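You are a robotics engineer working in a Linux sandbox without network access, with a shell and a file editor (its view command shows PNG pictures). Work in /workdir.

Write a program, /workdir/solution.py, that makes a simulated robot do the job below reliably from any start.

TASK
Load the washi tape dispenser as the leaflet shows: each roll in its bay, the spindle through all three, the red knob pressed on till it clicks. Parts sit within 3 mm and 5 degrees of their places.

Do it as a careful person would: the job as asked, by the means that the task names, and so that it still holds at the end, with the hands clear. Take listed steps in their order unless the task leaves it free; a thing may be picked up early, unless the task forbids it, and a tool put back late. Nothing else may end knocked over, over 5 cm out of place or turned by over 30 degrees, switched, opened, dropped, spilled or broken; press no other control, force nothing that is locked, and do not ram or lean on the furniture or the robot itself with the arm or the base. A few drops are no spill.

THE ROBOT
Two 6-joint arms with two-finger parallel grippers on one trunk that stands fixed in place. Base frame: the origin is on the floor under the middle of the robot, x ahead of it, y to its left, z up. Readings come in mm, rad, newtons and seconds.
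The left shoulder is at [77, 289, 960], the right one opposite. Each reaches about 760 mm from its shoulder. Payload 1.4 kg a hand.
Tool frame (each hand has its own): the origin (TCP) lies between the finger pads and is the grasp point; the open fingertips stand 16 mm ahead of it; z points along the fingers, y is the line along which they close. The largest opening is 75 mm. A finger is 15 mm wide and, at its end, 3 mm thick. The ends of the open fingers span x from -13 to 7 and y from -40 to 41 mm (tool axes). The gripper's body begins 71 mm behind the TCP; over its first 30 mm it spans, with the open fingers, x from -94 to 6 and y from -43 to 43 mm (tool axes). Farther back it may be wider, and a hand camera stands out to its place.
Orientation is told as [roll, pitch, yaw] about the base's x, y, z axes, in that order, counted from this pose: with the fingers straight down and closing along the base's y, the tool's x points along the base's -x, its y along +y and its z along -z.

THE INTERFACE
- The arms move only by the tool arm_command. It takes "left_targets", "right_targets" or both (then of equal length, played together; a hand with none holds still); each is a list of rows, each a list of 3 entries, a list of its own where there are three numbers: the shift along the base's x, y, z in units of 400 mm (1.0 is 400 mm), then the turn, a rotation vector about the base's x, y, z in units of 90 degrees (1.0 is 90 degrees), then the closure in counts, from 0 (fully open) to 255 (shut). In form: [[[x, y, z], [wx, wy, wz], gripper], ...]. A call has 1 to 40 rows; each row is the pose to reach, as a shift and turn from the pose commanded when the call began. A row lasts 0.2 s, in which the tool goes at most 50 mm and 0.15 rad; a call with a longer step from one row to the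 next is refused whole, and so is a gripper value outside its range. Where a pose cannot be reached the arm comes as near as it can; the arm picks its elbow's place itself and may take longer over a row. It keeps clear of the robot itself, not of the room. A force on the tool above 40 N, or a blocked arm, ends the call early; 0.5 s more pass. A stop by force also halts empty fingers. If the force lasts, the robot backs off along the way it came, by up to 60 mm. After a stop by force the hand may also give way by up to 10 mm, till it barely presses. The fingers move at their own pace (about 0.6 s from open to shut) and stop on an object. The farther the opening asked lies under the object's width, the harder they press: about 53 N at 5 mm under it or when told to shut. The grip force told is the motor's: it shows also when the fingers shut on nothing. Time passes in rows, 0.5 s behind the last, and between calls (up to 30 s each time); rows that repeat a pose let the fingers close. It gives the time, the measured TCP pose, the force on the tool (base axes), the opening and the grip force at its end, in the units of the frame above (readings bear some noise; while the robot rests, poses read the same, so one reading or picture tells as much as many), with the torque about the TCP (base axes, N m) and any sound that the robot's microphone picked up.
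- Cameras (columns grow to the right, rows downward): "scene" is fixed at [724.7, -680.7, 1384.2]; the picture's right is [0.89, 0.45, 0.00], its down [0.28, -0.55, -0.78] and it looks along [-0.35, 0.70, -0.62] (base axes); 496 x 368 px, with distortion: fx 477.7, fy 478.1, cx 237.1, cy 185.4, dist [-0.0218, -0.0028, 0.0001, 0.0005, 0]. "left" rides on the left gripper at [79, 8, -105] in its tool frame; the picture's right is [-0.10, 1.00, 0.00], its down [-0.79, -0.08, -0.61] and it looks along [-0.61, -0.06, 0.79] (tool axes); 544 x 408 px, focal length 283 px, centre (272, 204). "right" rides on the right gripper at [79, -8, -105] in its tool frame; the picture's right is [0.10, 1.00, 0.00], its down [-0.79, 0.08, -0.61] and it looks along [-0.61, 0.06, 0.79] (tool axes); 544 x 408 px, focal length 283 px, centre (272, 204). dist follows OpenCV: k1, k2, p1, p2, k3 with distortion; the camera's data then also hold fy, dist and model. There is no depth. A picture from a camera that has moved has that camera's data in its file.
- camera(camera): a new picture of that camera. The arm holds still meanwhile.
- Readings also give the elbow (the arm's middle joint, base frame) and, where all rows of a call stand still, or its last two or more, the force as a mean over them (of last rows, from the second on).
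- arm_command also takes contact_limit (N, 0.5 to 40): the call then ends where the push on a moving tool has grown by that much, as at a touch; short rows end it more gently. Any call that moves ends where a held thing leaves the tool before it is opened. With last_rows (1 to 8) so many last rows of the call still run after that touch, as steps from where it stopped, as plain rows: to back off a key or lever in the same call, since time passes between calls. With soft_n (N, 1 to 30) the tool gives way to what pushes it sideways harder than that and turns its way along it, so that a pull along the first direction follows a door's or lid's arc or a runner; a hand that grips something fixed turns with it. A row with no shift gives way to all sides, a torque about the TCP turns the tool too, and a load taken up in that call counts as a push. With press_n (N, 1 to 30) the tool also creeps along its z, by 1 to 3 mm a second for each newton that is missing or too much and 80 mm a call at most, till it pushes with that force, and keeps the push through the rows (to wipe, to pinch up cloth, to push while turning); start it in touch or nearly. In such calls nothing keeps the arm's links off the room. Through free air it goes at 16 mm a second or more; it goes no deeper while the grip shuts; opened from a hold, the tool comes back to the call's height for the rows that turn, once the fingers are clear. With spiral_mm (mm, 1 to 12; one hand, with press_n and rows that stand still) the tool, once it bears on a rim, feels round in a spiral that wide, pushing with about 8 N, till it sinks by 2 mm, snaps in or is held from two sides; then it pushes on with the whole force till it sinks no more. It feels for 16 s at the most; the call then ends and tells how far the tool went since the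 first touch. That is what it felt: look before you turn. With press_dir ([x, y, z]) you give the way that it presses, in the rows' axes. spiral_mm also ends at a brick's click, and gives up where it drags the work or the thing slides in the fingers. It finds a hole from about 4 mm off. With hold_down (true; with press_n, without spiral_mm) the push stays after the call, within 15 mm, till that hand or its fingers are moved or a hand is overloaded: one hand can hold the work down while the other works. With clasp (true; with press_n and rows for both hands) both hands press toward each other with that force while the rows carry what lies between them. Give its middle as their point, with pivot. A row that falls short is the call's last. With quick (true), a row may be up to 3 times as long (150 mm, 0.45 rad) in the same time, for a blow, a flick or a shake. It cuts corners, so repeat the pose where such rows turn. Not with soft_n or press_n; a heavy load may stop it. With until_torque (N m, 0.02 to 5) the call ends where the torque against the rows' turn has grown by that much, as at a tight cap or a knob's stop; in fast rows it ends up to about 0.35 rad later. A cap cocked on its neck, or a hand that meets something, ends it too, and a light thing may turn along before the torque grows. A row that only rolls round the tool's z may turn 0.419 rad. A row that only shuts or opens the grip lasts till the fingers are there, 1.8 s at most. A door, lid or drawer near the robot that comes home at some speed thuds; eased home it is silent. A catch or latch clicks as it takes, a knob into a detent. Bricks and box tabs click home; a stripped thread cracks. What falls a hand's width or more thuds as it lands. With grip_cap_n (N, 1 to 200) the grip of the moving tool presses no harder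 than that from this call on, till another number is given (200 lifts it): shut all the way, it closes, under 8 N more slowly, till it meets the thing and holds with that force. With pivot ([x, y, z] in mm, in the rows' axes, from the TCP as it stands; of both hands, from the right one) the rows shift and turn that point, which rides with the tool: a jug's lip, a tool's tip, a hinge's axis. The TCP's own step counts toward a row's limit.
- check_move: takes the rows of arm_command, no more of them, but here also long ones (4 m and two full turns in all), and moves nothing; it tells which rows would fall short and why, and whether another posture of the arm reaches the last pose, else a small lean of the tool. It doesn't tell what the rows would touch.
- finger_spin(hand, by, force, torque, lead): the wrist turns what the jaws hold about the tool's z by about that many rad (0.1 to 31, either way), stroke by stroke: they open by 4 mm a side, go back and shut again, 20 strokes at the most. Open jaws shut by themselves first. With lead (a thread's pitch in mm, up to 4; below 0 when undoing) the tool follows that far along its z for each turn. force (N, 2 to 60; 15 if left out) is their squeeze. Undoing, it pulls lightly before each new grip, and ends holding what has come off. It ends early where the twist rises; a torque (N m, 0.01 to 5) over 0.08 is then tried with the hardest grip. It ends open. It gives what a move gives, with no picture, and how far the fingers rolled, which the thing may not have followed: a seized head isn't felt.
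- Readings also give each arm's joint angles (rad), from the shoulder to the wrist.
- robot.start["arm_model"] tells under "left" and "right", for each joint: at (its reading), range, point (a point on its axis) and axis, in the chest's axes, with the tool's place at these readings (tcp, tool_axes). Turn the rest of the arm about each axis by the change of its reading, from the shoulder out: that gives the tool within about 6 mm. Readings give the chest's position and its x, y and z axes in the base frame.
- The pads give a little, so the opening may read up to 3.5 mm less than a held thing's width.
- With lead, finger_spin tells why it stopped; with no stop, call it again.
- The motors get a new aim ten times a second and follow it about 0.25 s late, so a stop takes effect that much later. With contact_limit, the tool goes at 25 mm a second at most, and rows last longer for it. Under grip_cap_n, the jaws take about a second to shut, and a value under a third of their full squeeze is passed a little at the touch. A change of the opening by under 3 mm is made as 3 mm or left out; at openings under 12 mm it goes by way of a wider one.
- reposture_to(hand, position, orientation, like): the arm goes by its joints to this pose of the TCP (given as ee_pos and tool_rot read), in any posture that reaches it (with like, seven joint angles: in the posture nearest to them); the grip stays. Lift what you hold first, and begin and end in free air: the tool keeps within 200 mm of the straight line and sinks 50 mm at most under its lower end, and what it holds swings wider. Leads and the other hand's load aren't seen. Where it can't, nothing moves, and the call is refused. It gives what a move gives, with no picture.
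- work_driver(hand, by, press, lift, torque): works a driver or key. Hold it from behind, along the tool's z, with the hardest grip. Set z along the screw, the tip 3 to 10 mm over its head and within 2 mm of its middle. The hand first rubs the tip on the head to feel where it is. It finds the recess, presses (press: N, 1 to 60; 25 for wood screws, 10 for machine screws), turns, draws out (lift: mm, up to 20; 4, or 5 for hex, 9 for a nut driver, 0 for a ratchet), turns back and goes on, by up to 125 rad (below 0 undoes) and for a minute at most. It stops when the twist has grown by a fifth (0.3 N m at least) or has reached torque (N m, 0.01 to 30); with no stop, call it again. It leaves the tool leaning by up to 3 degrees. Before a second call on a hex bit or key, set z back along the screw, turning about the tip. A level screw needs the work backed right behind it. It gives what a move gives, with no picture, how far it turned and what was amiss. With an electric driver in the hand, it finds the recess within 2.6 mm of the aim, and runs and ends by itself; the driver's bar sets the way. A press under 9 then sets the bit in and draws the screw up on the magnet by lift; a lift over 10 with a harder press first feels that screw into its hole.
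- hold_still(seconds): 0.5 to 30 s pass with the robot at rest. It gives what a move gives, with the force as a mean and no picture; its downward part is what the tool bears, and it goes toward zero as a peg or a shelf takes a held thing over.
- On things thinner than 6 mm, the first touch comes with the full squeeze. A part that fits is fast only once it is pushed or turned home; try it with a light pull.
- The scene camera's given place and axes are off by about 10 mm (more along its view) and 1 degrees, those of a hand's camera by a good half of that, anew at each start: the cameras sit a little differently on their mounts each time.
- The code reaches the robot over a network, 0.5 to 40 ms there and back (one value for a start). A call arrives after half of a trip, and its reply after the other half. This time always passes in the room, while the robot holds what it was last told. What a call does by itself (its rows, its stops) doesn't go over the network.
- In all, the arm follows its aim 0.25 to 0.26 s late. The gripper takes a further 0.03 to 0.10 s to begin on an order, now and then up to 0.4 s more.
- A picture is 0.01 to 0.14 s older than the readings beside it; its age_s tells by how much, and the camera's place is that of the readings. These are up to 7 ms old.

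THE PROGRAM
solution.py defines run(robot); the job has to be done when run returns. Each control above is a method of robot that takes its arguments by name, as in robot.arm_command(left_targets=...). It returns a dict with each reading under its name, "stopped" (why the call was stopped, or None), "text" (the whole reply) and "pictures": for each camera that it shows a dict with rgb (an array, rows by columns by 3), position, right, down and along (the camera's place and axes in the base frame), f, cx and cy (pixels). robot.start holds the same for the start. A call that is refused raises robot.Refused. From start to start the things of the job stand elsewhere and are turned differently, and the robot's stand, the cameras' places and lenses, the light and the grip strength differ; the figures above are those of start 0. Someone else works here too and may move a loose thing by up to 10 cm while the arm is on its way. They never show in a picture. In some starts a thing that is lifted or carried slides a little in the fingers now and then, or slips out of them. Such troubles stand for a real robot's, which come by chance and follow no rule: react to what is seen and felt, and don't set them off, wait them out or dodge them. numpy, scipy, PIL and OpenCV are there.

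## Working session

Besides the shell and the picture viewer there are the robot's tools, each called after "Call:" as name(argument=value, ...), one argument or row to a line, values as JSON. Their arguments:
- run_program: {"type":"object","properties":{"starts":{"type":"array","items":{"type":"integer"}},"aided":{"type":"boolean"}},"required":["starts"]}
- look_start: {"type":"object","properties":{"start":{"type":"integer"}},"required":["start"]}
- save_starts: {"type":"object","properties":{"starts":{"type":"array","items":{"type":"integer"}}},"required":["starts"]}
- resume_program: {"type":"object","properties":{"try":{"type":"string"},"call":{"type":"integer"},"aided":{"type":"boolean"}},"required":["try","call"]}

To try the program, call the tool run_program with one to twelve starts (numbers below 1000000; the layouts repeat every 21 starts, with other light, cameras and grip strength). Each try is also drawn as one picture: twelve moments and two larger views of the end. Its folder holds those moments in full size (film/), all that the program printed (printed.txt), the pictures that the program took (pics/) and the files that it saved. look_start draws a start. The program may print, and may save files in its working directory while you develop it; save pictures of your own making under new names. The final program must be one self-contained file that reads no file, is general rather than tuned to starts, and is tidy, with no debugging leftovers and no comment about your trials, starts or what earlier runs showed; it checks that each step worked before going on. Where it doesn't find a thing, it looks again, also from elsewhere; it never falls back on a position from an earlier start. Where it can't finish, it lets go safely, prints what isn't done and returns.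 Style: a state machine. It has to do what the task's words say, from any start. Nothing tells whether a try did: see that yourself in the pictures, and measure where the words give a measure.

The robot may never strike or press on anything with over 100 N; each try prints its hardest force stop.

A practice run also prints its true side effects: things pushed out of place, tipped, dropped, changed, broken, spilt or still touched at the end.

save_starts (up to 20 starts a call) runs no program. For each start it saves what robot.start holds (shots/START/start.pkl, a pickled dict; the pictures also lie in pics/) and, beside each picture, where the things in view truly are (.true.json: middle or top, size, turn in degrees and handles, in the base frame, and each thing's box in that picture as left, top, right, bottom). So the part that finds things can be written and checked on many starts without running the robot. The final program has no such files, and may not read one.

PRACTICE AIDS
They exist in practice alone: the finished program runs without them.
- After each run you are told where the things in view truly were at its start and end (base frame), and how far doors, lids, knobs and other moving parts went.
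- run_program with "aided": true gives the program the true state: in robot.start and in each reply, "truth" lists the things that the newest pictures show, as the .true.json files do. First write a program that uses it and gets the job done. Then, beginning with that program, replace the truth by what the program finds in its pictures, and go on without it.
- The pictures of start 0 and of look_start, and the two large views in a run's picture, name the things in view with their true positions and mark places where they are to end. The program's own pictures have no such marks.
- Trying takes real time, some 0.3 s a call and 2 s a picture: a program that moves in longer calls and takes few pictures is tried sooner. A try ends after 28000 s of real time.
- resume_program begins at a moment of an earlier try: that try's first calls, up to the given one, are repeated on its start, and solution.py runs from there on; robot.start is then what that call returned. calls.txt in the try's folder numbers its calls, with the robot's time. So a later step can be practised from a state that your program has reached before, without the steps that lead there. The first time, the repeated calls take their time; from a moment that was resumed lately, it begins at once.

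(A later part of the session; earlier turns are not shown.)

```bash
cd /workdir && cat src/g_plan.py
```

```text
# ---------------------------------------------------------------- planning

HALF_TURN = pose(about(2, np.pi))
LENGTHS = {"knob": KNOB_LENGTH, "spindle": HEAD_LENGTH, **{name: ROLLS[name][0] for name in ROLLS}}
WIDTHS = {"stand": OUTER - INNER, "knob": 2 * KNOB_RADIUS, "spindle": 2 * HEAD_RADIUS,
          **dict.fromkeys(ROLLS, 2 * ROLL_RADIUS)}          # between the pads
OPENING = 15.0                              # more than that, as the fingers come and go
HOVER = 60.0
CLUTTER_HEIGHT = 44.0
PRESS = 24.0                                # N, that the knob may take
TRAVEL = SHAFT_LENGTH + PIN_LENGTH + 8      # of the spindle, from before the stand to its place
THREADED = {"spindle": 14.0, "knob": 6.0}   # so far short of its seat a part stays in place without a hand
BARE, FAIR, GOOD = 0.1, 0.6, 1.2            # ease of a pose; see Space.ease_at


def seats(name):
    """Where a part belongs, in the stand's frame."""
    if name == "spindle":
        return [shift(OUTER + HEAD_LENGTH / 2, *AXIS) @ HALF_TURN]
    if name == "knob":
        return [shift(OUTER - SHAFT_LENGTH - KNOB_LENGTH / 2, *AXIS)]
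    return [shift(ROLLS[name][1], *AXIS) @ turn for turn in (np.eye(4), HALF_TURN)]


def grip(name, azimuth, tilt):
    """The tool's pose in a part's frame: the pads lie on its diameter and stay behind its leading face."""
    R, middle = hand_turn(azimuth * DEG, tilt * DEG), np.array([0, 0, 8.0])
    pad = (np.array([[-6, 0, 15], [7, 0, 16], [7, 0, -8], [-25, 0, -8]]) - middle) @ R.T
    lead = pad[:2 if name in ROLLS else 4, 0].max()
    return pose(R, [LENGTHS[name] / 2 - (1.5 if name == "spindle" else 3) - lead, 0, 0] - R @ middle)


def loading_grips(name):
    """The grips by which a part can be put into the stand."""
    ways = {"spindle": [(180, -12), (180, 0), (180, -25), (0, 42), (180, 12), (0, 52)], "knob": [(0, 58), (0, 63), (0, 42)]}
    return [grip(name, *way) for way in ways.get(name, [(0, 58), (0, 63), (0, 45), (0, 30)])]


def shifting_grips(name):
    """The grips by which a thing can be moved about on the table."""
    if name == "stand":
        return [shift(k * (INNER + OUTER) / 2, 5, 50) @ pose(hand_turn(side * np.pi / 2, tilt * DEG)) @ shift(0, 0, -6)
                for k in (-1, 1) for side in (-1, 1) for tilt in (0, 15, 30, 45)]
    grips = [grip(name, 0, tilt) for tilt in (90, 105, 120, 128, 135, 75, 60)]
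    return grips + [HALF_TURN @ G for G in grips if name == "knob"]


def spins(name, step=10, most=180):
    """Turns of a part about its axis, which change nothing."""
    return pose(about(0, [0.0] if name == "stand" else np.arange(-most, most + (most < 180), step) * DEG))


def hand_spheres(width):
    """Centres, radii and the clearance wanted of spheres that stand for the hand."""
    rows, half = [], width / 2
    table = np.array([[*front, *back, thick] for front, back, thick in FINGER])
    for level in (0, 0.3, 0.65, 1, 1.6, 2.2, 2.7, 3.2):
        fx, fz, bx, bz, thick = (np.interp(level, range(len(table)), column) for column in table.T)
        rows += [(fx + t * (bx - fx), k * (half + y), fz + t * (bz - fz), 0, 2 + level)
                 for t in np.linspace(0, 1, 2 + int(level + 0.7)) for k in (-1, 1) for y in (0, thick)]
    rows += [(x, y, -67, 6, 7) for x in (1, -29, -59, -89) for y in np.linspace(-half - 29, half + 29, 6)]
    rows += [(x, y, -86, 15, 8) for x in (-8, -44, -80) for y in (-29, 0, 29)]
    rows += [(-44, 0, z, 35, 10) for z in (-120, -150)] + [(79, 0, -105, 18, 7), (55, 0, -120, 12, 7), (25, 0, -125, 12, 7)]
    return np.array(rows, float)


@dataclass
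class Move:
    """A way to take a thing and bring it somewhere."""
    ease: float
    arm: Arm
    thing: Thing
    grip: np.ndarray                        # the tool in the thing's frame
    spin: np.ndarray                        # the turn of that frame, which changes nothing, as it is taken
    end: np.ndarray                         # that frame as it is let go
    loads: bool = False                     # whether `end` is in the stand's frame, or else on the table


def easiest(moves):
    return max(moves, key=lambda move: move.ease, default=None)


class Space(Scene):
    """Judges poses of the arms, and finds routes and viewpoints."""

    def __init__(self, arms):
        super().__init__(arms)
        self.rest = None                    # pose of the spindle's rest
        self.rest_solid = Solid().block((-36, 36), (-17, 17), (0, REST_HEIGHT + 1), 0)

    def note_rest(self):
        """The rest is wherever the spindle is seen lying on it."""
        spindle = self.things["spindle"]
        if spindle in self.known() and spindle.parent is None and spindle.origin[2, 3] > REST_HEIGHT - 4:
            M = self.pose(spindle)
            self.rest = pose(about(2, heading(M)), [*apply(M, [[50.5, 0, 0]])[0, :2], self.table])

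    def held(self, arm):
        return next((t for t in self.known() if t.parent is arm), None)

    def spheres(self, arm, q, width, load=None):
        """Centres of the spheres of an arm at these joint angles, their radii and the clearance wanted."""
        rows = hand_spheres(width)
        if load is not None:
            edges = load.solid.edges[:, :3]
            points = apply(load.origin, edges[::len(edges) // 90 + 1])
            rows = np.vstack([rows, np.c_[points, np.tile([0, 6], (len(points), 1))]])
        elbow, end, wrist, M = arm.links(q + arm.error[:6])
        limb = [wrist, end] + [end + (elbow - end) * t for t in (0.25, 0.5, 0.75, 1)]
        centres = np.concatenate([apply(M, rows[:, :3]), np.stack(limb, -2)], -2)
        return apply(arm.frames(arm.error)[0], centres), np.r_[rows[:, 3], [42] * 6], np.r_[rows[:, 4], [12] * 6]

    def distance(self, points, poses):
        """From the points to the room and to the things, which `poses` may leave out or put elsewhere."""
        height = points[..., 2] - self.table
        out = np.minimum(height, np.maximum(points[..., 0] - 125, points[..., 2] - 1000))
        if self.leaflet:
            out = np.minimum(out, self.before_leaflet(points) - 10)
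            out = np.minimum(out, np.maximum(look_up(self.open, points) - 6, height - CLUTTER_HEIGHT))
        bodies = [(t.solid, poses[t] if t in poses else self.pose(t), 0 if t is self.stand else 1.5) for t in self.known()]
        for solid, M, margin in bodies + [(self.rest_solid, self.rest, 1)]:
            if M is not None:
                low = height < M[2, 3] - self.table + 140
                out[low] = np.minimum(out[low], solid.distance(apply(inv(M), points[low])) - margin)
        return out

    def ease_at(self, arm, q, width, poses, load=None, beside=None):
        """How well an arm keeps from its limits and from obstacles: 0 is touching, 1 is the
        clearance wanted, and more than 2 isn't told. `beside` holds postures of the other arm."""
        ease = (arm.room(q) / 0.12).clip(max=2)
        chosen = ease > 0
        if chosen.any():
            centres, radii, wanted = self.spheres(arm, q[chosen], width, load)
            free = (self.distance(centres, poses) - radii) / wanted
            free[:, wanted < 3] += 0.4
            if beside is not None:
                other = next(a for a in self.arms if a is not arm)
                theirs, sizes, _ = self.spheres(other, np.array(beside), other.width)
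                theirs, sizes = theirs[:, sizes > 0].reshape(-1, 3), np.tile(sizes[sizes > 0], len(beside))
                some = (radii > 0) | (np.arange(len(radii)) % 5 == 0)
                apart = np.array([(cdist(c, theirs) - sizes).min(1) for c in centres[:, some]])
                free[:, some] = np.minimum(free[:, some], (apart - radii[some] - 10) / 15)
            ease[chosen] = np.minimum(ease[chosen], free.min(1))
        return ease

    def ease(self, arm, tools, width, poses, beside=None):
        """The same for tool poses that are come at from above. Level fingers are preferred."""
        flat = tools.reshape(-1, 4, 4)
        q = arm.joints(flat)
        reach = np.minimum(arm.room(q), arm.room(arm.joints(shift(0, 0, HOVER) @ flat)))
        ease = reach / 0.12
        chosen = ease > 0
        ease[chosen] = np.minimum(ease[chosen], self.ease_at(arm, q[chosen], width, poses, None, beside))
        return (ease + 0.15 * reach.clip(0, 0.7) - 0.6 * flat[:, 2, 1] ** 2).reshape(tools.shape[:-2])

    def parked(self, arm):
        """Out of the other arm's way, with the table in view."""
        return arm.joints(pose(hand_turn(-arm.side * 45 * DEG, 15 * DEG), (290, arm.side * 300, 1000)))

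    def route(self, arm, goal, width):
        """Joint angles that lead to the goal well clear of everything, and the least ease on the way."""
        load, other = self.held(arm), next(a for a in self.arms if a is not arm)
        nodes = [self.parked(arm), arm.joints(pose(hand_turn(-arm.side * 25 * DEG, 10 * DEG), (360, arm.side * 90, 900)))]
        for q in (arm.q, goal, (arm.q + goal) / 2):
            M = arm.tool(q)
            home = unit([*(arm.base - M[:3, 3])[:2], 0])
            steps = [30 * UP, 70 * UP, 130 * UP, 30 * UP + 60 * home, 90 * UP + 110 * home, 15 * UP - 60 * M[:3, 2]]
            nodes += list(arm.joints(pose(p=steps) @ M))
        nodes = np.array([arm.q, goal] + [q for q in nodes if arm.room(q) > 0.03])
        poses = {t: None for t in self.known() if load and load in (t, t.parent)}

        def leg(a, b):
            length = np.linalg.norm((b - a) * [500, 400, 350, 200, 180, 100]) + 1
            q = np.linspace(a, b, int(length / 18) + 3)
            ease = self.ease_at(arm, q, width, poses, load, [other.q])
            toll = 1 + 10 * (1.8 - ease).clip(min=0) ** 2 + 300 * (ease < 0.3)
            if load:
                toll += 2 * (look_up(self.inland, arm.tool(q)[:, :3, 3]) < 25)
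            return length * toll.mean() + 15, ease.min(), toll.max()
        _, least, toll = leg(arm.q, goal)
        if toll < 1.5:
            return [goal], least
        legs = np.zeros((len(nodes), len(nodes), 3))
        for i, j in zip(*np.triu_indices(len(nodes), 1)):
            legs[i, j] = legs[j, i] = leg(nodes[i], nodes[j])
        before, way = dijkstra(legs[..., 0], indices=1, return_predecessors=True)[1], [0]
        while way[-1] != 1:
            way.append(before[way[-1]])
        return nodes[way[1:]], legs[way[:-1], way[1:], 1].min()

    def viewpoint(self, arm, target, toward, weights, beside=None, things=()):
        """Joint angles for a look at the origin of the frame `target`, as nearly from the direction `toward`
        as the weights of its axes ask, with these things in sight while the other arm works `beside`."""
        other = next(a for a in self.arms if a is not arm)
        beside = [other.q] if beside is None else beside
        turns = np.array([hand_turn(*np.array([az, tilt, roll]) * DEG) for az in range(-135, 136, 15)
                          for tilt in range(-20, 61, 10) for roll in (-45, -22, 0, 22, 45)])
        tools = np.concatenate([pose(turns, target[:3, 3] - turns[..., 2] * far) for far in (65, 100, 150, 220)])
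        q = arm.joints(tools)
        eyes = (tools @ arm.mount)[:, :3, 3]
        rays = apply(inv(target), eyes)
        far = np.linalg.norm(rays, axis=1)
        score = -((rays / far[:, None] - unit(toward)) ** 2) @ weights - far / 250 - 0.12 * np.abs(q - arm.q).max(1)
        order = [i for i in np.argsort(-score) if arm.room(q[i]) > 0.12][:1500]
        ease = self.ease_at(arm, q[order], 75, {}, None, [other.q, *beside])
        score[order] += 0.6 * ease.clip(max=1.8)
        order = sorted(np.array(order)[ease > 1.1], key=lambda i: -score[i])[:60]
        hand, covers = hand_solid(other.width), inv(other.tool(beside[-1]))
        points = [apply(M, t.solid.edges[::len(t.solid.edges) // 60 + 1, :3]) for t, M in things]
        for i in order:
            for p in points:
                score[i] -= 1.5 * hand.hides(apply(covers, eyes[i:i + 1])[0], apply(covers, p), 2).mean()
        return q[max(order, key=lambda i: score[i])] if order else self.parked(arm)


class Planner(Space):
    """Chooses grips, and places for the stand and for parts that lie badly. Where a method
    takes `poses`, it reckons with things at these poses, or away where they are None."""

    def taking(self, arm, thing, G, M, poses, beside=None):
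        """Best ease of holding a thing at M by this grip, and the spin of the thing's frame for it."""
        turns = spins(thing.name)
        if thing.name in ROLLS:
            turns = np.concatenate([turns, HALF_TURN @ turns])
        tools = M[..., None, :, :] @ (turns @ G)
        ease = self.ease(arm, tools, WIDTHS[thing.name] + OPENING, {**poses, thing: None}, beside)
        return ease.max(-1), turns[ease.argmax(-1)]

    def loading(self, arm, thing, G, stand, poses):
        """Best ease of loading a part by this grip, and the part's pose in the stand's frame for it."""
        name = thing.name
        ends = np.concatenate([seat @ spins(name, *((6, 6) if name in ROLLS else (10, 60))) for seat in seats(name)])
        width, poses = WIDTHS[name] + 8, {**poses, thing: None, self.stand: None}
        if name in ROLLS:
            stages = [shift(0, 0, 3) @ ends]
        else:
            stages = [ends @ shift(-back, 0, 0) for back in ((0, TRAVEL / 2, TRAVEL) if name == "spindle" else (0, 30))]
        tools = stand[..., None, :, :] @ (np.array(stages) @ G)[:, None]
        ease = self.ease(arm, tools, width, poses).min(0)
        if name not in ROLLS:
            q = arm.joints(tools[0])
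            q += arm.strain(q, PRESS * arm.side * stand[..., None, :3, 0], inv(G)[:3, 3])
            ease = np.minimum(ease, 0.5 + arm.room(q) / 0.12)
        rows = hand_spheres(width)
        own = (self.stand.solid.distance(apply(stages[0] @ G, rows[:, :3])) - rows[:, 3]) / rows[:, 4]
        spin = np.arccos(np.abs(ends[:, 2, 2]).clip(max=1))
        ease = np.minimum(ease, 1.2 + 1.5 * own.min(1)) - (1.5 if name in ROLLS else 0.2) * spin
        ease -= 0.6 * (arm.side * ends[:, 0, 0] < 0)        # from the other arm's side, it hides the part from that
        return ease.max(-1).reshape(stand.shape[:-2]), ends[ease.argmax(-1)].reshape(stand.shape)

    def hands_for(self, thing):
        return {"spindle": self.arms[1:], "knob": self.arms[:1]}.get(thing.name, self.arms)

    def where(self, thing, poses):
        return poses[thing] if thing in poses else self.pose(thing)

    def loose(self):
        """The parts that lie on the table, in their order."""
        return [t for t in self.known() if t is not self.stand and t.parent is None]

    def in_stand(self, thing):
        return inv(self.pose(self.stand)) @ self.pose(thing)

    def misfit(self, part):
        """How far a part is from its seat, and the angle of its axis with the seat's."""
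        M = min((inv(seat) @ self.in_stand(part) for seat in seats(part.name)), key=lambda M: -M[0, 0])
        return np.linalg.norm(M[:3, 3]), np.arccos(min(M[0, 0], 1))

    def shortfall(self, part):
        """How far the spindle or the knob has yet to go along the stand's axis; infinite if it is off that."""
        M = inv(seats(part.name)[0]) @ self.in_stand(part)
        return -M[0, 3] if np.linalg.norm(M[1:3, 3]) < 8 and M[0, 0] > 0.98 else np.inf

    def loaded(self, part):
        if part.parent is not self.stand or part not in self.known():
            return False
        if part.name in ROLLS:
            return (np.array(self.misfit(part)) < (3, 5 * DEG)).all()
        return self.shortfall(part) < THREADED[part.name]

    def places_in_stand(self, thing):
        """Poses in the stand's frame at which a missing part may be."""
        if thing is self.stand or self.stand.origin is None or not thing.handled:
            return []
        backs = {"spindle": range(0, 80, 8), "knob": (0, 5)}.get(thing.name, [0])
        return [seats(thing.name)[0] @ shift(-back, 0, 0) for back in backs]

    def can_load(self, move):
        """Whether the held part can be loaded as it lies in the fingers, where the stand is now."""
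        G = inv(spun(move.thing.origin, inv(move.grip)[:3, 1]))
        return self.loading(move.arm, move.thing, G, self.pose(self.stand), {})[0] > -0.3

    def direct(self, thing, poses):
        """The easiest way to take a part as it lies and load it."""
        moves = []
        for arm in self.hands_for(thing):
            for rank, G in enumerate(loading_grips(thing.name)):
                ease, spin = self.taking(arm, thing, G, self.where(thing, poses), poses)
                then, end = self.loading(arm, thing, G, self.where(self.stand, poses), poses) if ease > -1 else (-1, None)
                ease = min(ease, then) + 0.1 * max(ease, then) - 0.08 * rank
                moves.append(Move(ease, arm, thing, G, spin, end, True))
        return easiest(moves)

    def regrip(self, part, beside=None):
        """The easiest grip on the spindle or the knob when it is on the stand's axis already."""
        (arm,), moves = self.hands_for(part), []
        for rank, G in enumerate(loading_grips(part.name)):
            ease, spin = self.taking(arm, part, G, self.pose(part), {self.stand: None}, beside)
            end = spun(seats(part.name)[0], (self.in_stand(part) @ spin)[:3, 1])
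            moves.append(Move(ease - 0.08 * rank, arm, part, G, spin, end, True))
        return easiest(moves)

    def prospect(self, poses):
        """Zero if all parts can be loaded one after the other with ease, else less."""
        poses, total = dict(poses), 0
        for part in (t for t in self.loose() if self.where(t, poses) is not None):
            ease = self.direct(part, poses).ease
            total -= (0.3 * np.clip(GOOD + 0.3 - ease, 0, 1.5) + (ease < FAIR)) * (3 if part.name == "spindle" else 1)
            poses[part] = None
        return total

    def free_places(self, thing, M, poses):
        """Places on the table for a thing that is turned like one of the poses M, with the room round each."""
        spots = GRID[::5, ::5].reshape(-1, 2)
        spots = spots[(look_up(self.inland, spots) > (52 if thing is self.stand else 42)) & (look_up(self.open, spots) > 40)]
        places = (pose(p=np.c_[spots, np.full(len(spots), self.table)])[:, None] @ M).reshape(-1, 4, 4)
        room = self.room_round(thing, places, poses)
        return places[room > 9], room[room > 9]

    def room_round(self, thing, places, poses):
        if thing is self.stand:
            points = apply(places, [(x, y, 0) for x in range(-66, 67, 33) for y in range(-48, 49, 24)])
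        else:
            points = places[:, None, :3, 3] + np.c_[circle(WIDTHS[thing.name] / 2, 10), np.zeros(10)]
        points[..., 2] = self.table + 13
        return np.minimum(self.distance(points, {**poses, thing: None}), look_up(self.inland, points) + 5).min(1)

    def stand_goal(self):
        """The best place to work at, the parts that lie there, and what it is worth."""
        left, right = self.arms
        spindle, knob, now = self.things["spindle"], self.things["knob"], self.pose(self.stand)
        away, gone = {t: None for t in self.loose() if t is not spindle}, {t: None for t in self.loose()}
        places, _ = self.free_places(self.stand, pose(about(2, np.arange(-110, -29, 10) * DEG)), away)
        grips = loading_grips("spindle")
        if spindle in gone:
            eases = [self.taking(right, spindle, G, self.pose(spindle), {**gone, self.stand: None})[0] for G in grips]
            grips = [G for G, ease in zip(grips, eases) if ease >= min(FAIR, max(eases))]
        work = np.minimum(np.max([self.loading(right, spindle, G, places, gone)[0] for G in grips], 0),
                          self.loading(left, knob, loading_grips("knob")[0], places, gone)[0]).clip(max=1.7)
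        carry = np.max([np.minimum(self.taking(arm, self.stand, G, now, gone)[0],
                                   self.taking(arm, self.stand, G, places, gone)[0])
                        for arm in self.arms for G in shifting_grips("stand")], 0)
        lying = np.array([self.room_round(self.stand, places, {**gone, t: self.pose(t)}) < 9 for t in away])
        lying = lying.reshape(len(away), len(places)).T
        worth = (2 * work + 0.6 * carry.clip(0, GOOD) - lying.sum(1)
                 - np.linalg.norm(places[:, :2, 3] - now[:2, 3], axis=1) / 500)
        goals = []
        for i in np.argsort(-worth)[:40]:
            blockers = [t for t, there in zip(away, lying[i]) if there]
            poses = {self.stand: places[i], **dict.fromkeys(blockers)}
            goals.append((worth[i] + self.prospect(poses), places[i], blockers))
        return max(goals, key=lambda goal: goal[0])

    def stand_move(self, goal):
        """Bring the stand to the goal, or to a place from which other grips can do so."""
        places, _ = self.free_places(self.stand, pose(about(2, np.arange(0, 360, 15) * DEG)), {})
        places = np.concatenate([[self.pose(self.stand), goal], places])
        ways = [(arm, G) for arm in self.arms for G in shifting_grips("stand")]
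        ease = np.array([self.taking(arm, self.stand, G, places, {})[0] for arm, G in ways]).clip(max=1.7)
        detour = sum(np.linalg.norm((places - M)[:, :2, [0, 3]] * [60, 1], axis=(1, 2)) for M in places[:2]) / 600
        worth = np.where(np.arange(len(places)) == 1, 9.0, -9.0)
        for _ in range(2):
            onward = np.minimum(ease, worth).max(1, keepdims=True)
            worth = np.maximum(worth, np.minimum(ease, onward).max(0) - 0.4 - detour)
        worth[0] = -9
        total = np.minimum(np.minimum(ease[:, :1], ease), worth) - 0.002 * np.arange(len(ways))[:, None] % 0.008
        k, i = np.unravel_index(total.argmax(), total.shape)
        return Move(min(ease[k, 0], ease[k, i]), ways[k][0], self.stand, ways[k][1], np.eye(4), places[i])

    def shifts_of(self, part, poses):
        """The most promising ways to lay a part down elsewhere, each with its prospect."""
        flat = resting_poses(part.name)[0][0]
        places, _ = self.free_places(part, flat[None], {})
        places = places[self.room_round(part, places, poses) > 9]
        moves = [None] * len(places)
        for arm in self.arms:
            for G in shifting_grips(part.name):
                ease, spin = self.taking(arm, part, G, self.pose(part), {})
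                if ease > 0:
                    for i, (then, turn) in enumerate(zip(*self.taking(arm, part, G, places, {}))):
                        move = Move(min(ease, then, 1.7), arm, part, G, spin, places[i] @ turn)
                        moves[i] = easiest([m for m in (moves[i], move) if m])
        if not any(moves):
            return []
        G = loading_grips(part.name)[0]
        again = np.max([self.taking(arm, part, G, places, poses)[0] for arm in self.hands_for(part)], 0)
        worth = (np.array([m.ease for m in moves]) + again.clip(0, 1.7) + look_up(self.inland, places[:, :3, 3]).clip(max=70) / 100
                 - np.linalg.norm(places[:, :2, 3] - self.pose(part)[:2, 3], axis=1) / 600)
        out = []
        for i in np.argsort(-worth):
            if len(out) < 12 and all(gap(places[i], m.end)[0] > 35 for _, m in out):
                out.append((worth[i] / 3 - (moves[i].ease < FAIR) + self.prospect({**poses, part: places[i]}), moves[i]))
        return out

    def best_shift(self, parts, poses):
        options = [option for part in parts for option in self.shifts_of(part, poses)]
        return max(options, key=lambda option: option[0], default=(0, None))[1]

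    def laying(self, move, wanted):
        """The move changed so that it lays the held thing down at the wanted pose, or near it."""
        arm, thing = move.arm, move.thing
        if wanted is None:
            wanted = shift(*self.pose(thing)[:2, 3], self.table) @ resting_poses(thing.name)[0][0]
        places = wanted[None]
        if thing.name != "spindle":
            turns = pose(about(2, np.arange(0, 360, 30 if thing is self.stand else 360) * DEG))
            spots, _ = self.free_places(thing, turns @ pose(wanted[:3, :3], UP * (wanted[2, 3] - self.table)), {})
            places = np.concatenate([places[self.room_round(thing, places, {}) > 5], spots])
        ease, spin = self.taking(arm, thing, move.grip, places, {})
        i = np.argmax(ease.clip(max=GOOD) - np.linalg.norm((places - wanted)[:, :2, [0, 3]] * [60, 1], axis=(1, 2)) / 300)
        return Move(ease[i], arm, thing, move.grip, move.spin, places[i] @ spin[i])

    def unsettled(self):
        """Whether the stand is empty and at a place where some part can't be loaded well."""
        held = {t: None for t in self.known() if isinstance(t.parent, Arm)}
        return not any(t.parent is self.stand for t in self.known()) and self.prospect(held) < -2

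    def resettling(self):
        """A move that brings the empty stand nearer to a good place to work at, if that is worth while."""
        now = self.prospect({})
        if now > -0.45:
            return None
        _, goal, blockers = self.stand_goal()
        #D say('goal',goal[:2,3],round(heading(goal)/DEG),[b.name for b in blockers],'now %.1f'%now,'then %.1f'%self.prospect({self.stand: goal, **dict.fromkeys(blockers)}))
        if self.prospect({self.stand: goal, **dict.fromkeys(blockers)}) - 0.3 * len(blockers) < now + 0.4:
            return None
        if blockers:
            return self.best_shift(blockers[:1], {self.stand: goal, **dict.fromkeys(blockers[1:])})
        return self.stand_move(goal)

    def next_move(self, part, shifts):
        """The next move toward loading this part; `shifts` counts how often each thing has been moved."""
        if part.parent is self.stand and part.name not in ROLLS:
            return self.regrip(part)
        if not any(t.parent is self.stand for t in self.known()) and shifts.total() < 8:
            move = self.resettling()
            if move and move.ease > BARE:
                return move
        move = self.direct(part, {})
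        if move.ease < FAIR:
            helping = [t for t in self.loose() if t is not part and self.direct(part, {t: None}).ease > move.ease + 0.2]
            other = self.best_shift([t for t in [part, *helping] if t.name != "spindle" and shifts[t] < 3], {})
            if other and other.ease > max(BARE, move.ease + 0.1):
                return other
        return move if move.ease > BARE else None
```

```bash
cd /workdir && cat src/h_work.py
```

```text
# ---------------------------------------------------------------- skills

STAND_WEIGHT, STAND_MIDDLE = 5.8, (0, 0, 15)
SPAN = SHAFT_LENGTH + (HEAD_LENGTH + KNOB_LENGTH) / 2       # from the head's middle to the seated knob's
FLEX = 0.68                                 # mm for each newton that the hands press together with
# A roll comes down clear of its neighbours: its heights over the seat, and its offsets along the axis there.
DESCENT = (68, 55, 32)
ENTRY = {"teal": (5, 5, 2), "pink": (2, 2, 0), "yellow": (-2.3, -2.3, -2)}


class Changed(Exception):
    """Things aren't as the plan took them to be."""


class Worker(Body):
    """Looks, takes things and puts them down."""

    def __init__(self, robot):
        super().__init__(robot)
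        self.world = Planner(self.arms)
        self.stand = self.world.stand
        self.views = []                     # the newest pictures

    def picture(self, arm):
        return View(self.robot.camera(camera=arm.hand)["pictures"][arm.hand], arm, self.arms)

    def look(self, arms, things):
        """Refine the poses of the things from new pictures; tells the best score of each that was in sight."""
        for arm in self.arms:
            self.world.age(arm, arm.q)
        self.views, scores = [self.picture(arm) for arm in arms], {}
        #D before=snap(self)
        for view in self.views:
            for thing in things:
                score = self.world.track(view, thing)
                #D note_track(self,view,thing,score)
                if score is not None:
                    scores[thing] = max(score, scores.get(thing, 0))
        #D note_look(self,before,things)
        return scores

    def confirm(self, arms, *things):
        """See that the things are in their places. Only what a hand holds may be out of sight."""
        scores = self.look(arms, things)
        for thing in things:
            if scores.get(thing, isinstance(thing.parent, Arm)) < Scene.SEEN:
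                raise Changed(f"the {thing.name} isn't where it was expected")

    def watch(self, arm, thing):
        """Look over everything with both cameras, since things may have been moved meanwhile."""
        world = self.world
        before = {t: world.pose(t) for t in world.known() if t.parent is None}
        scores = self.look([arm, self.other(arm)], world.known())
        if scores.get(thing, 0) < Scene.SEEN:
            raise Changed(f"the {thing.name} isn't where it was expected")
        for other, M in before.items():
            if scores.get(other, 1) < Scene.SURE:
                world.find_again(other, self.views)
            if np.linalg.norm((world.pose(other) - M)[:2, 3]) > 20:
                raise Changed(f"the {other.name} has been moved")

    def go(self, arm, goal, width=None):
        """Travel to these joint angles, while the fingers open to this width."""
        if np.abs(goal - arm.q).max() > 0.02:
            path, least = self.world.route(arm, goal, max(arm.width, width or 0))
            #D say('go',arm.hand,len(path),round(least,1))
            if least < -1:
                raise Changed("there is no free way")
            arm.closure = arm.closure if width is None else closure_for(width)
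            self.follow({arm: path}, FAST)
        elif width is not None and arm.closure != closure_for(width):
            self.set_fingers(arm, width)

    def park(self, arm):
        self.go(arm, self.world.parked(arm), 75)

    def miss(self, arm, M):
        distance, angle = gap(arm.tool(), M)
        return np.hypot(distance, 50 * angle)

    def glide(self, arm, M, speed=SLOW, within=0.0, free=True):
        """Go straight to a pose. With `within`, make up for what the joints fall short by."""
        for attempt in range(4):
            path = arm.joints(line(arm.tool(), M, 5))
            if arm.room(path[-1]) < min(-0.3, arm.room(arm.q)):
                raise Changed("a pose is out of reach")
            self.follow({arm: path}, GENTLE if attempt else speed, free=free)
            #D say('  glide',arm.hand,attempt,'miss %.1f'%self.miss(arm,M),M[:3,3]-arm.tool()[:3,3])
            if not 0 < within < self.miss(arm, M):
                return
            if self.miss(arm, M) > (8 if attempt else 12):
                raise Changed("something is in the way")

    def reach_for(self, move, watchful=True):
        """Bring the open fingers round a thing, by sight."""
        arm, thing, world = move.arm, move.thing, self.world
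        marks = [self.stand] if thing.parent is self.stand else []

        def tool(height):
            return above(world.pose(thing) @ move.spin @ move.grip, height)
        self.go(arm, arm.joints(tool(HOVER)), WIDTHS[thing.name] + OPENING)
        if watchful:
            self.watch(arm, thing)
        else:
            self.confirm([arm], *marks, thing)
        for height, within in ((24, 2), (0, 1.5)):
            self.glide(arm, tool(height), within=within)
            self.confirm([arm], *marks, thing)
        if self.miss(arm, tool(0)) > 1.5:
            self.glide(arm, tool(0), GENTLE, 1)

    def clasp(self, move):
        """Shut the fingers on a thing, which they centre between them."""
        arm, thing, world = move.arm, move.thing, self.world
        place = inv(arm.tool()) @ world.pose(thing) @ move.spin
        self.set_fingers(arm, 0)
        #D say('clasp',thing.name,arm.width,untwist(place@move.grip)*[1,1,1,57,57,57])
        off = untwist(place @ move.grip) * [1, 0, 1, 0, 1, 0]
        world.put(thing, arm.tool() @ twist(off) @ inv(move.grip), (1, 0.4, 1), (DEG, 2 * DEG, DEG), arm)
        thing.handled = True
        arm.push_point = apply(thing.origin, [STAND_MIDDLE if thing is self.stand else (0, 0, 0)])[0]
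        self.check_hold(arm)

    def holds(self, arm):
        return -6 < arm.width - WIDTHS[self.world.held(arm).name] < 3

    def check_hold(self, arm):
        if not self.holds(arm):
            raise Changed(f"the {self.world.held(arm).name} isn't held well")

    def lift(self, arm, height=45):
        if self.world.held(arm) is self.stand:
            self.bear({arm: STAND_WEIGHT * UP})
        self.glide(arm, shift(0, 0, height) @ arm.tool())
        self.check_hold(arm)

    def holding(self, move, M):
        """The tool's pose that brings what it holds to M."""
        place = move.thing.origin
        return M @ inv(place if move.thing is self.stand else spun(place, inv(move.grip)[:3, 1]))

    def loading_pose(self, move, place):
        return self.holding(move, self.world.pose(self.stand) @ place)

    def let_go(self, arm, width):
        if arm.push.any():
            self.bear({arm: np.zeros(3)})
        self.set_fingers(arm, width + OPENING - 3)

    def withdraw(self, arm, height=45):
        self.glide(arm, above(arm.tool(), height))

    def leave_in_stand(self, arm):
        """Let go of a part that has reached its seat, or is threaded, and take the hand away."""
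        world, part = self.world, self.world.held(arm)
        place = seats(part.name)[0]
        if part.name not in ROLLS:
            place = place @ shift(-max(world.shortfall(part), -2), 0, 0)
        self.let_go(arm, WIDTHS[part.name])
        world.put(part, world.pose(self.stand) @ place, (1.5, 0.7, 0.7), (0, 0.7 * DEG, 0.7 * DEG), self.stand)
        self.withdraw(arm)

    def lay_down(self, move):
        """Set the held thing down on the table."""
        arm, thing, world = move.arm, move.thing, self.world
        height = move.end[2, 3] - world.table

        def tool(over):
            return self.holding(move, pose(move.end[:3, :3], [*move.end[:2, 3], world.table + height + over]))
        self.go(arm, arm.joints(tool(40)))
        self.check_hold(arm)
        self.watch(arm, thing)
        self.glide(arm, tool(10), within=2)
        self.confirm([arm], thing)
        self.glide(arm, tool(-1), GENTLE, free=False)
        self.let_go(arm, WIDTHS[thing.name])
        world.lay(thing, pose(move.end[:3, :3], [*world.pose(thing)[:2, 3], world.table + height]), 3, 3 * DEG)
        self.withdraw(arm)
        self.confirm([arm], thing)

    def bring(self, move, place, within, arms):
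        """Bring the held part to a place in the stand's frame, by sight. `within` gives what may be
        left along the stand's axes in mm, and of the angle."""
        arm, thing, world = move.arm, move.thing, self.world
        for _ in range(5):
            self.glide(arm, self.loading_pose(move, place), within=min(within[:3]))
            self.check_hold(arm)
            self.confirm(arms, self.stand, thing)
            now = world.in_stand(thing)
            off = np.abs([*(now - place)[:3, 3], np.linalg.norm(np.cross(now[:3, 0], place[:3, 0]))]) / within
            #D say('bring',thing.name,place[:3,3],'off',(now-place)[:3,3],'%.1f'%(off[3]*within[3]*57),'in hand',untwist(spun(thing.origin,inv(move.grip)[:3,1])@move.grip)*[1,1,1,57,57,57])
            if off.max() < 1:
                return
        if off.max() > 2.5:
            raise Changed(f"the {thing.name} can't be lined up")

    def arrive(self, move, places, middle, toward, weights):
        """Carry the part to the first of these places in the stand's frame, and have the other
        hand's camera watch while it goes through them."""
        world, arm, other = self.world, move.arm, self.other(move.arm)
        self.go(arm, arm.joints(self.loading_pose(move, places[0])))
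        self.check_hold(arm)
        stand = world.pose(self.stand)
        beside = [arm.joints(self.loading_pose(move, place)) for place in places]
        things = [(move.thing, stand @ places[-1]), (self.stand, stand)]
        self.go(other, world.viewpoint(other, stand @ shift(*middle), toward, weights, beside, things), 75)
        self.watch(arm, move.thing)
        if not world.can_load(move):
            raise Changed(f"the {move.thing.name} can't be loaded as it is held")

    def working_in(self, move, place, radius, nod):
        """Joint angles that take the held part to a place in the stand's frame, circling."""
        goal = self.world.pose(self.stand) @ place
        now = spun(self.world.pose(move.thing), goal[:3, 1])
        return [move.arm.joints(self.holding(move, M)) for M in circling(now, goal, radius, nod)]

    def squeeze(self, paths, force, rows=8):
        """Take both hands along their paths, while they come to push toward each other with this force."""
        axis = self.world.pose(self.stand)[:3, 0]
        self.follow(paths, GENTLE, {self.left: force * axis, self.right: -force * axis}, rows, free=False)

    def clicked(self):
        return "snap" in self.heard or "click" in self.heard
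```

```bash
cd /workdir && cat src/i_job.py; cat dev/dbg.py dev/k.py dev/rec.py
```

```text
# ---------------------------------------------------------------- the job

# Poses to look from, for the left hand: azimuth, tilt and place of the tool.
OVERVIEW = [(-8, 0, (300, 130, 1010)), (-8, 24, (350, 140, 1030)), (-8, 46, (340, 150, 1050))]
ELSEWHERE = [(-60, 5, (400, 220, 930)), (20, -15, (330, 110, 930)), (-25, 10, (450, 100, 940))]


class Job(Worker):
    """The state machine: each state is a method that returns the next one, or None at the end."""

    def __init__(self, robot):
        super().__init__(robot)
        self.parts = [t for t in self.world.things.values() if t is not self.stand]     # in the leaflet's order
        self.spindle, self.knob = self.parts[-2:]
        self.move = self.source = None      # the move under way, and the pose that its thing was taken from
        self.backing = None                 # the right hand's grip on the head, while the knob is pressed on
        self.shifts, self.searches = Counter(), Counter()
        self.setbacks = 0                   # of the move under way

    def run(self):
        state, troubles = self.survey, 0
        for _ in range(120):
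            if state is None:
                break
            #D note_state(self,state)
            try:
                state = state()
            except (Changed, Stopped, self.robot.Refused) as trouble:
                #D say('TROUBLE',trouble)
                print(f"{state.__name__}: {trouble}")
                troubles, self.setbacks = troubles + 1, self.setbacks + 1
                state = self.recover if troubles < 12 else self.give_up if troubles < 15 else None
        for part in self.parts:
            if not self.done(part):
                print(f"Not done: the {part.name}{' roll' * (part.name in ROLLS)} isn't in its place.")

    def done(self, part):
        return self.world.loaded(part) and (part is not self.knob or self.clicked())

    def scout(self, lookouts):
        """Pictures from these poses, by the hands that are free."""
        world, views = self.world, []
        for azimuth, tilt, (x, y, z) in lookouts:
            for arm in (a for a in self.arms if not world.held(a)):
                goal = arm.joints(pose(hand_turn(arm.side * azimuth * DEG, tilt * DEG), (x, arm.side * y, z)))
                if world.ease_at(arm, goal[None], 75, {}, None, [self.other(arm).q])[0] > GOOD:
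                    self.go(arm, goal, 75)
                    views.append(self.picture(arm))
        return views

    def locate(self, views):
        """Check where the things are, and search for those that aren't there."""
        world = self.world
        for thing in world.things.values():
            if thing in world.known() and (isinstance(thing.parent, Arm) or self.is_there(thing, views)):
                continue
            if thing.parent is self.stand and self.stand.origin is None:
                continue
            thing.origin = None
            places = world.places_in_stand(thing)
            if not (places and world.find_in_stand(thing, places, views)):
                world.find(thing, views)
        world.note_rest()

    def is_there(self, thing, views):
        world, before = self.world, self.world.save()
        if world.judge(thing, views, unseen=1) > (0.33 if thing.parent is None else 0.2):
            return True
        world.restore(before)
        return False

    # states

    def survey(self):
        """Look over the table, and learn how the cameras sit and what colour they give it."""
        world, views = self.world, []
        for azimuth, tilt, (x, y, z) in OVERVIEW:
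            self.follow({a: [a.joints(pose(hand_turn(a.side * azimuth * DEG, tilt * DEG), (x, a.side * y, z)))]
                         for a in self.arms}, FAST)
            views += [self.picture(arm) for arm in self.arms]
        for arm in self.arms:
            locate_camera(arm, [v for v in views if v.arm is arm])
        world.set_white(views)
        if not world.find(self.stand, views) and not world.find(self.stand, views + self.scout(ELSEWHERE[:2])):
            print("The stand isn't to be seen.")
            return None
        world.find_leaflet(views)
        world.map_table(views)
        for part in self.parts:
            world.find(part, views)
        world.map_table(views)
        world.note_rest()
        return self.choose

    def search(self):
        """Look again, and from elsewhere if something is still missing."""
        world = self.world
        missing = [t for t in self.parts if t not in world.known() and not t.handled]
        views = [self.picture(arm) for arm in self.arms] + self.scout(OVERVIEW[:2])
        self.locate(views)
        if len(world.known()) < len(world.things):
            self.locate(views + self.scout(ELSEWHERE))
        world.claim(t for t in missing if t in world.known())
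        self.searches.update(t for t in world.things.values() if t not in world.known())
        return self.choose

    def choose(self):
        world = self.world
        #D report(self)
        part = next((p for p in self.parts if not self.done(p)), None)
        for thing in (t for t in world.things.values() if t not in world.known()):
            if self.searches[thing] < (2 if thing in (part, self.stand) else 1):
                return self.search
        if self.stand.origin is None or part and part.origin is None:
            return self.give_up
        if any(map(world.held, self.arms)):
            return self.go_on
        if part is None:
            return self.inspect
        self.move, self.setbacks = world.next_move(part, self.shifts), 0
        return self.fetch if self.move else self.give_up

    def fetch(self):
        move, world = self.move, self.world
        arm, thing = move.arm, move.thing
        threaded = thing.parent is self.stand and thing.name not in ROLLS
        self.park(self.other(arm))
        self.reach_for(move)
        self.source = world.pose(thing) if thing.parent is None else None
        world.note_rest()
        self.clasp(move)
        if not threaded:
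            self.lift(arm)
            self.confirm([arm], thing)
        return self.delivery()

    def delivery(self):
        if not self.move.loads:
            return self.set_down
        return {self.spindle: self.thread_spindle, self.knob: self.offer_knob}.get(self.move.thing, self.seat_roll)

    def go_on(self):
        """After a setback, deliver what the hand holds if that can still be done, and else lay it down."""
        move, world = self.move, self.world
        if not move.loads:
            self.move = world.laying(move, move.end)
        elif self.setbacks > 2 or not world.can_load(move) or world.unsettled():
            self.move = world.laying(move, self.source)
        return self.delivery()

    def set_down(self):
        self.lay_down(self.move)
        self.shifts[self.move.thing] += 1
        return self.choose

    def seat_roll(self):
        move, world = self.move, self.world
        arm, roll = move.arm, move.thing
        high, over, near = (shift(x, 0, z) @ move.end for x, z in zip(ENTRY[roll.name], DESCENT))
        self.arrive(move, [high, move.end], (ROLLS[roll.name][1], AXIS[0], 55), (0.2 * move.end[0, 0], -0.5, 1), (8, 0.3, 0.3))
        self.bring(move, over, (1.2, 3, 3, 2 * DEG), self.arms)
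        self.bring(move, near, (2, 2, 3, 2 * DEG), self.arms)
        for back in (0.8, 1.8, 0):          # a leaning hand slides off the ridge behind the bay, but jams on the one ahead
            low, last = (shift(0, 0, z) @ move.end @ shift(-back, 0, 0) for z in (17, 1))
            self.bring(move, low, (1, 1.5, 2.5, 1.2 * DEG), self.arms)
            self.glide(arm, self.loading_pose(move, last), GENTLE, free=False)
            self.confirm(self.arms, self.stand, roll)
            #D say('before release',world.in_stand(roll)[:3,3]-move.end[:3,3])
            if world.misfit(roll)[0] < 7:
                break
        else:
            raise Changed(f"the {roll.name} roll doesn't go down into its bay")
        self.leave_in_stand(arm)
        self.confirm(self.arms, self.stand, roll)
        #D say('seated',roll.name,roll.origin[:3,3]-move.end[:3,3],roll.origin[:3,0]*57)
        return self.choose

    def thread_spindle(self):
        move, world, arm, spindle = self.move, self.world, self.right, self.spindle
        length = SHAFT_LENGTH + PIN_LENGTH

        def short(by):
            return move.end @ shift(-by, 0, 0)
        if world.shortfall(spindle) > length:
            places = [shift(0, 0, 45) @ short(TRAVEL), short(0), short(TRAVEL)]
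            self.arrive(move, places, (70, *AXIS), (-0.2, -1, 0.6), (3, 1, 3))
            self.bring(move, short(TRAVEL), (2, 2, 2, 1.5 * DEG), self.arms)
            self.bring(move, short(length + 3), (1.5, 1, 1, 1 * DEG), self.arms)
        for by, tight in ((102, False), (85, True), (55, False), (20, False), (0, True)):
            for push in (1.0, 2.0, 2.8) if tight else (0, 1.0, 2.0):
                if world.shortfall(spindle) > by + 2.5:
                    path = self.working_in(move, short(by), 0, (push > 0) * (0.4 + 0.3 * push) * DEG)
                    self.follow({arm: path}, GENTLE, {arm: -push * world.pose(self.stand)[:3, 0]}, 8, free=False)
                    self.confirm(self.arms, self.stand, spindle)
                    #D say('insert',by,push,world.in_stand(spindle)[:3,3]-short(by)[:3,3],world.in_stand(spindle)[:3,0]*57,world.pose(self.stand)[:2,3],heading(world.pose(self.stand))*57.3)
            if world.shortfall(spindle) > by + THREADED["spindle"] - 1:
                raise Changed("the spindle doesn't go in")
        self.leave_in_stand(arm)
        self.confirm(self.arms, self.stand, spindle)
        #D say('seated spindle',spindle.origin[:3,3]-move.end[:3,3],spindle.origin[:3,0]*57)
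        return self.choose

    def offer_knob(self):
        """Line the knob up with the pin, and take hold of the spindle's head to back it."""
        move, world = self.move, self.world

        def before_pin(by):
            return move.end @ shift(-PIN_LENGTH - by, 0, 0)
        apart = world.shortfall(self.knob) > THREADED["knob"]
        if apart:
            places = [shift(0, 0, 45) @ before_pin(15), before_pin(0)]
            self.arrive(move, places, (-65, *AXIS), (0, -1, 1), (5, 0.5, 0.5))
            self.bring(move, before_pin(9), (2, 1.5, 1.5, 1.2 * DEG), self.arms)
        self.backing = world.regrip(self.spindle, [self.left.joints(self.loading_pose(move, move.end))])
        self.reach_for(self.backing, watchful=False)
        self.clasp(self.backing)
        self.confirm([self.right], self.stand, self.spindle)
        if apart:
            self.bring(move, before_pin(3), (2, 0.6, 0.6, 1.2 * DEG), [self.left])
        return self.press_knob

    def press_knob(self):
        """Work the knob onto the pin lightly, then press it and the head together till it clicks."""
        world, left, right = self.world, self.left, self.right
        for force, radius in ((2.5, 0.7), (3.5, 1.8), (5, 3)):
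            paths = {left: self.working_in(self.move, self.move.end, radius, 0),
                     right: self.working_in(self.backing, self.backing.end, 0, 0.3 * radius * DEG)}
            self.squeeze(paths, force, 20)
            left_to_go = gap(world.pose(self.knob), world.pose(self.spindle))[0] + FLEX * force - SPAN
            #D say('engage',force,'left to go %.1f'%left_to_go,world.in_stand(self.knob)[:3,3],world.in_stand(self.spindle)[:3,3])
            if left_to_go < 6.5:
                break
        else:
            raise Changed("the knob doesn't go onto the pin")
        goals = {arm: path[-1:] for arm, path in paths.items()}
        for peak in (20, 24, 28, 32):
            if not self.clicked():
                with suppress(Stopped):     # the robot eases off by itself where a push seems to be blocked
                    self.squeeze(goals, 10)
                    #D say('press',peak,world.in_stand(self.knob)[:3,3],world.in_stand(self.spindle)[:3,3],left.force,right.force)
                    self.surge(peak / 10)
        self.squeeze(goals, 0.5, 10)
        if not self.clicked():
            raise Changed("the knob doesn't click")
        self.leave_in_stand(left)
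        self.follow({right: goals[right]}, GENTLE, {right: -1.2 * world.pose(self.stand)[:3, 0]}, 4, free=False)
        self.leave_in_stand(right)
        return self.choose

    def inspect(self):
        """See that every part sits in its place, and take the hands away."""
        world = self.world
        for arm in self.arms:
            self.park(arm)
        views = []
        for arm in self.arms:
            target = world.pose(self.stand) @ shift(-25 * arm.side, *AXIS)
            self.go(arm, world.viewpoint(arm, target @ shift(0, 0, 30), (-0.3 * arm.side, -0.4, 1), (3, 1, 1)), 75)
            views.append(self.picture(arm))
            self.park(arm)
        for thing in world.things.values():
            world.judge(thing, views)
            #D if thing is not self.stand: say('final',thing.name,world.in_stand(thing)[:3,3]-seats(thing.name)[0][:3,3],'%.1f'%(world.misfit(thing)[1]*57))
        return None if all(map(self.done, self.parts)) else self.choose

    def recover(self):
        """Get the hands out of harm's way with what they still hold."""
        world = self.world
        for arm in (a for a in self.arms if world.held(a) and not self.holds(a)):
            world.held(arm).origin = None
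        pushing = {arm: np.zeros(3) for arm in self.arms if arm.push.any() and world.held(arm) is not self.stand}
        if pushing:
            self.bear(pushing)
        for arm in self.arms:
            thing = world.held(arm)
            short = world.shortfall(thing) if thing in (self.spindle, self.knob) and self.stand in world.known() else np.inf
            if thing is None and arm.closure == 255 and arm.width > 3:
                self.let_go(arm, arm.width)
            elif thing and short < THREADED.get(thing.name, 0):
                self.leave_in_stand(arm)
            elif short < (TRAVEL if thing is self.spindle else PIN_LENGTH + 10):
                back = (TRAVEL if thing is self.spindle else PIN_LENGTH + 10) - short
                self.glide(arm, pose(p=-back * world.pose(thing)[:3, 0]) @ arm.tool(), 2 * GENTLE, free=False)
            height = world.table + 115 - arm.tool()[2, 3]
            if height > 10 or world.held(arm) is self.stand:
                (self.lift if world.held(arm) else self.withdraw)(arm, max(height, 0))
        return self.search

    def give_up(self):
        """Lay down what a hand holds, and take the hands away."""
        world = self.world
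        if any(map(world.held, self.arms)):
            move = world.laying(self.move, self.source if self.move.loads else self.move.end)
            self.lay_down(move)
        for arm in self.arms:
            self.park(arm)


def run(robot):
    Job(robot).run()


LOG=[];STATE={'calls':0,'pics':0,'out':None,'truth':{},'hook':None}
np.set_printoptions(precision=1,suppress=True,linewidth=200)
def say(*a):
    if STATE['out'] is None: STATE['out']=open('log.txt','w')
    print('%3d'%STATE['calls'],*a,file=STATE['out'],flush=True)
def note_track(job,view,thing,score):
    if STATE['hook']: STATE['hook'](job,view,thing,score)
    if score is not None: say('    pic',STATE['pics'],view.arm.hand[0],thing.name,'%.2f'%score,'LOW' if score<.5 else '')
def report(job):
    w=job.world
    say('world',' '.join('%s(%d,%d,%d|%d)'%(t.name[:3],*w.pose(t)[:3,3],heading(w.pose(t))/DEG) for t in w.known()),'table %.1f'%w.table)
def checkpoint(job,tag=''):
    import sys;sys.path.insert(0,'/workdir/dev');import keep
    if STATE.get('keep'): keep.dump(job,'state_%03d.pkl'%STATE['calls'],globals());say('CHECKPOINT',tag)
def restore(robot,run,call):
    import sys;sys.path.insert(0,'/workdir/dev');import keep
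    job=keep.load('/workdir/runs/%s/state_%03d.pkl'%(run,call),globals());job.robot=robot;STATE['calls']=call
    return job
def snap(job):
    w=job.world
    return dict(x=w.x.copy(),P=w.P.copy(),things={n:(getattr(t.parent,'hand',getattr(t.parent,'name',None)),t.origin) for n,t in w.things.items()},
      arms={a.hand:dict(q=a.q,width=a.width,mount=a.mount,white=getattr(a,'white',None),last=w.last_q[a]) for a in job.arms})
def note_look(job,before,things):
    import pickle
    r=dict(call=STATE['calls'],pic=STATE['pics'],hands=[v.arm.hand for v in job.views],things=[t.name for t in things],before=before,after=snap(job))
    with open(STATE.get('dir','.')+'/looks.pkl','ab') as f: pickle.dump(r,f)
def note_state(job,state):
    m=job.move;n=state.__name__
    say('== STATE',n,*([m.thing.name,m.arm.hand,round(m.ease,1),'load' if m.loads else m.end[:2,3]] if n=='fetch' else []));checkpoint(job,n)
STATE['keep']=1


class _Rec:
    def __init__(s,robot):
        import pickle
        s._r=robot;s.start=robot.start;s.Refused=robot.Refused;s._f=open('rec.pkl','wb');s._p=pickle;s._put('start',{},robot.start)
    def _put(s,n,k,r):
        if n=='camera': r={**r,'pictures':{c:{a:b for a,b in p.items() if a!='rgb'} for c,p in r['pictures'].items()}}
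        s._p.dump((n,k,r),s._f);s._f.flush()
    def __getattr__(s,n):
        def call(**k):
            STATE['calls']+=1;STATE['pics']+=n=='camera'
            try: r=getattr(s._r,n)(**k)
            except s.Refused as e: s._put(n,k,('refused',str(e)));raise
            extra=[l for l in r['text'].split('\n') if not l.startswith(('t:','left','right','chest','stops so far'))] if n!='camera' else []
            if extra: say('TEXT',extra)
            s._put(n,k,r);return r
        return call
_run=run
def run(robot):
    import pickle,time
    t0=time.process_time()
    try: _run(_Rec(robot))
    finally: pickle.dump(LOG,open('follow.pkl','wb'));say('end cpu %.0f pics %d'%(time.process_time()-t0,STATE['pics']))
```

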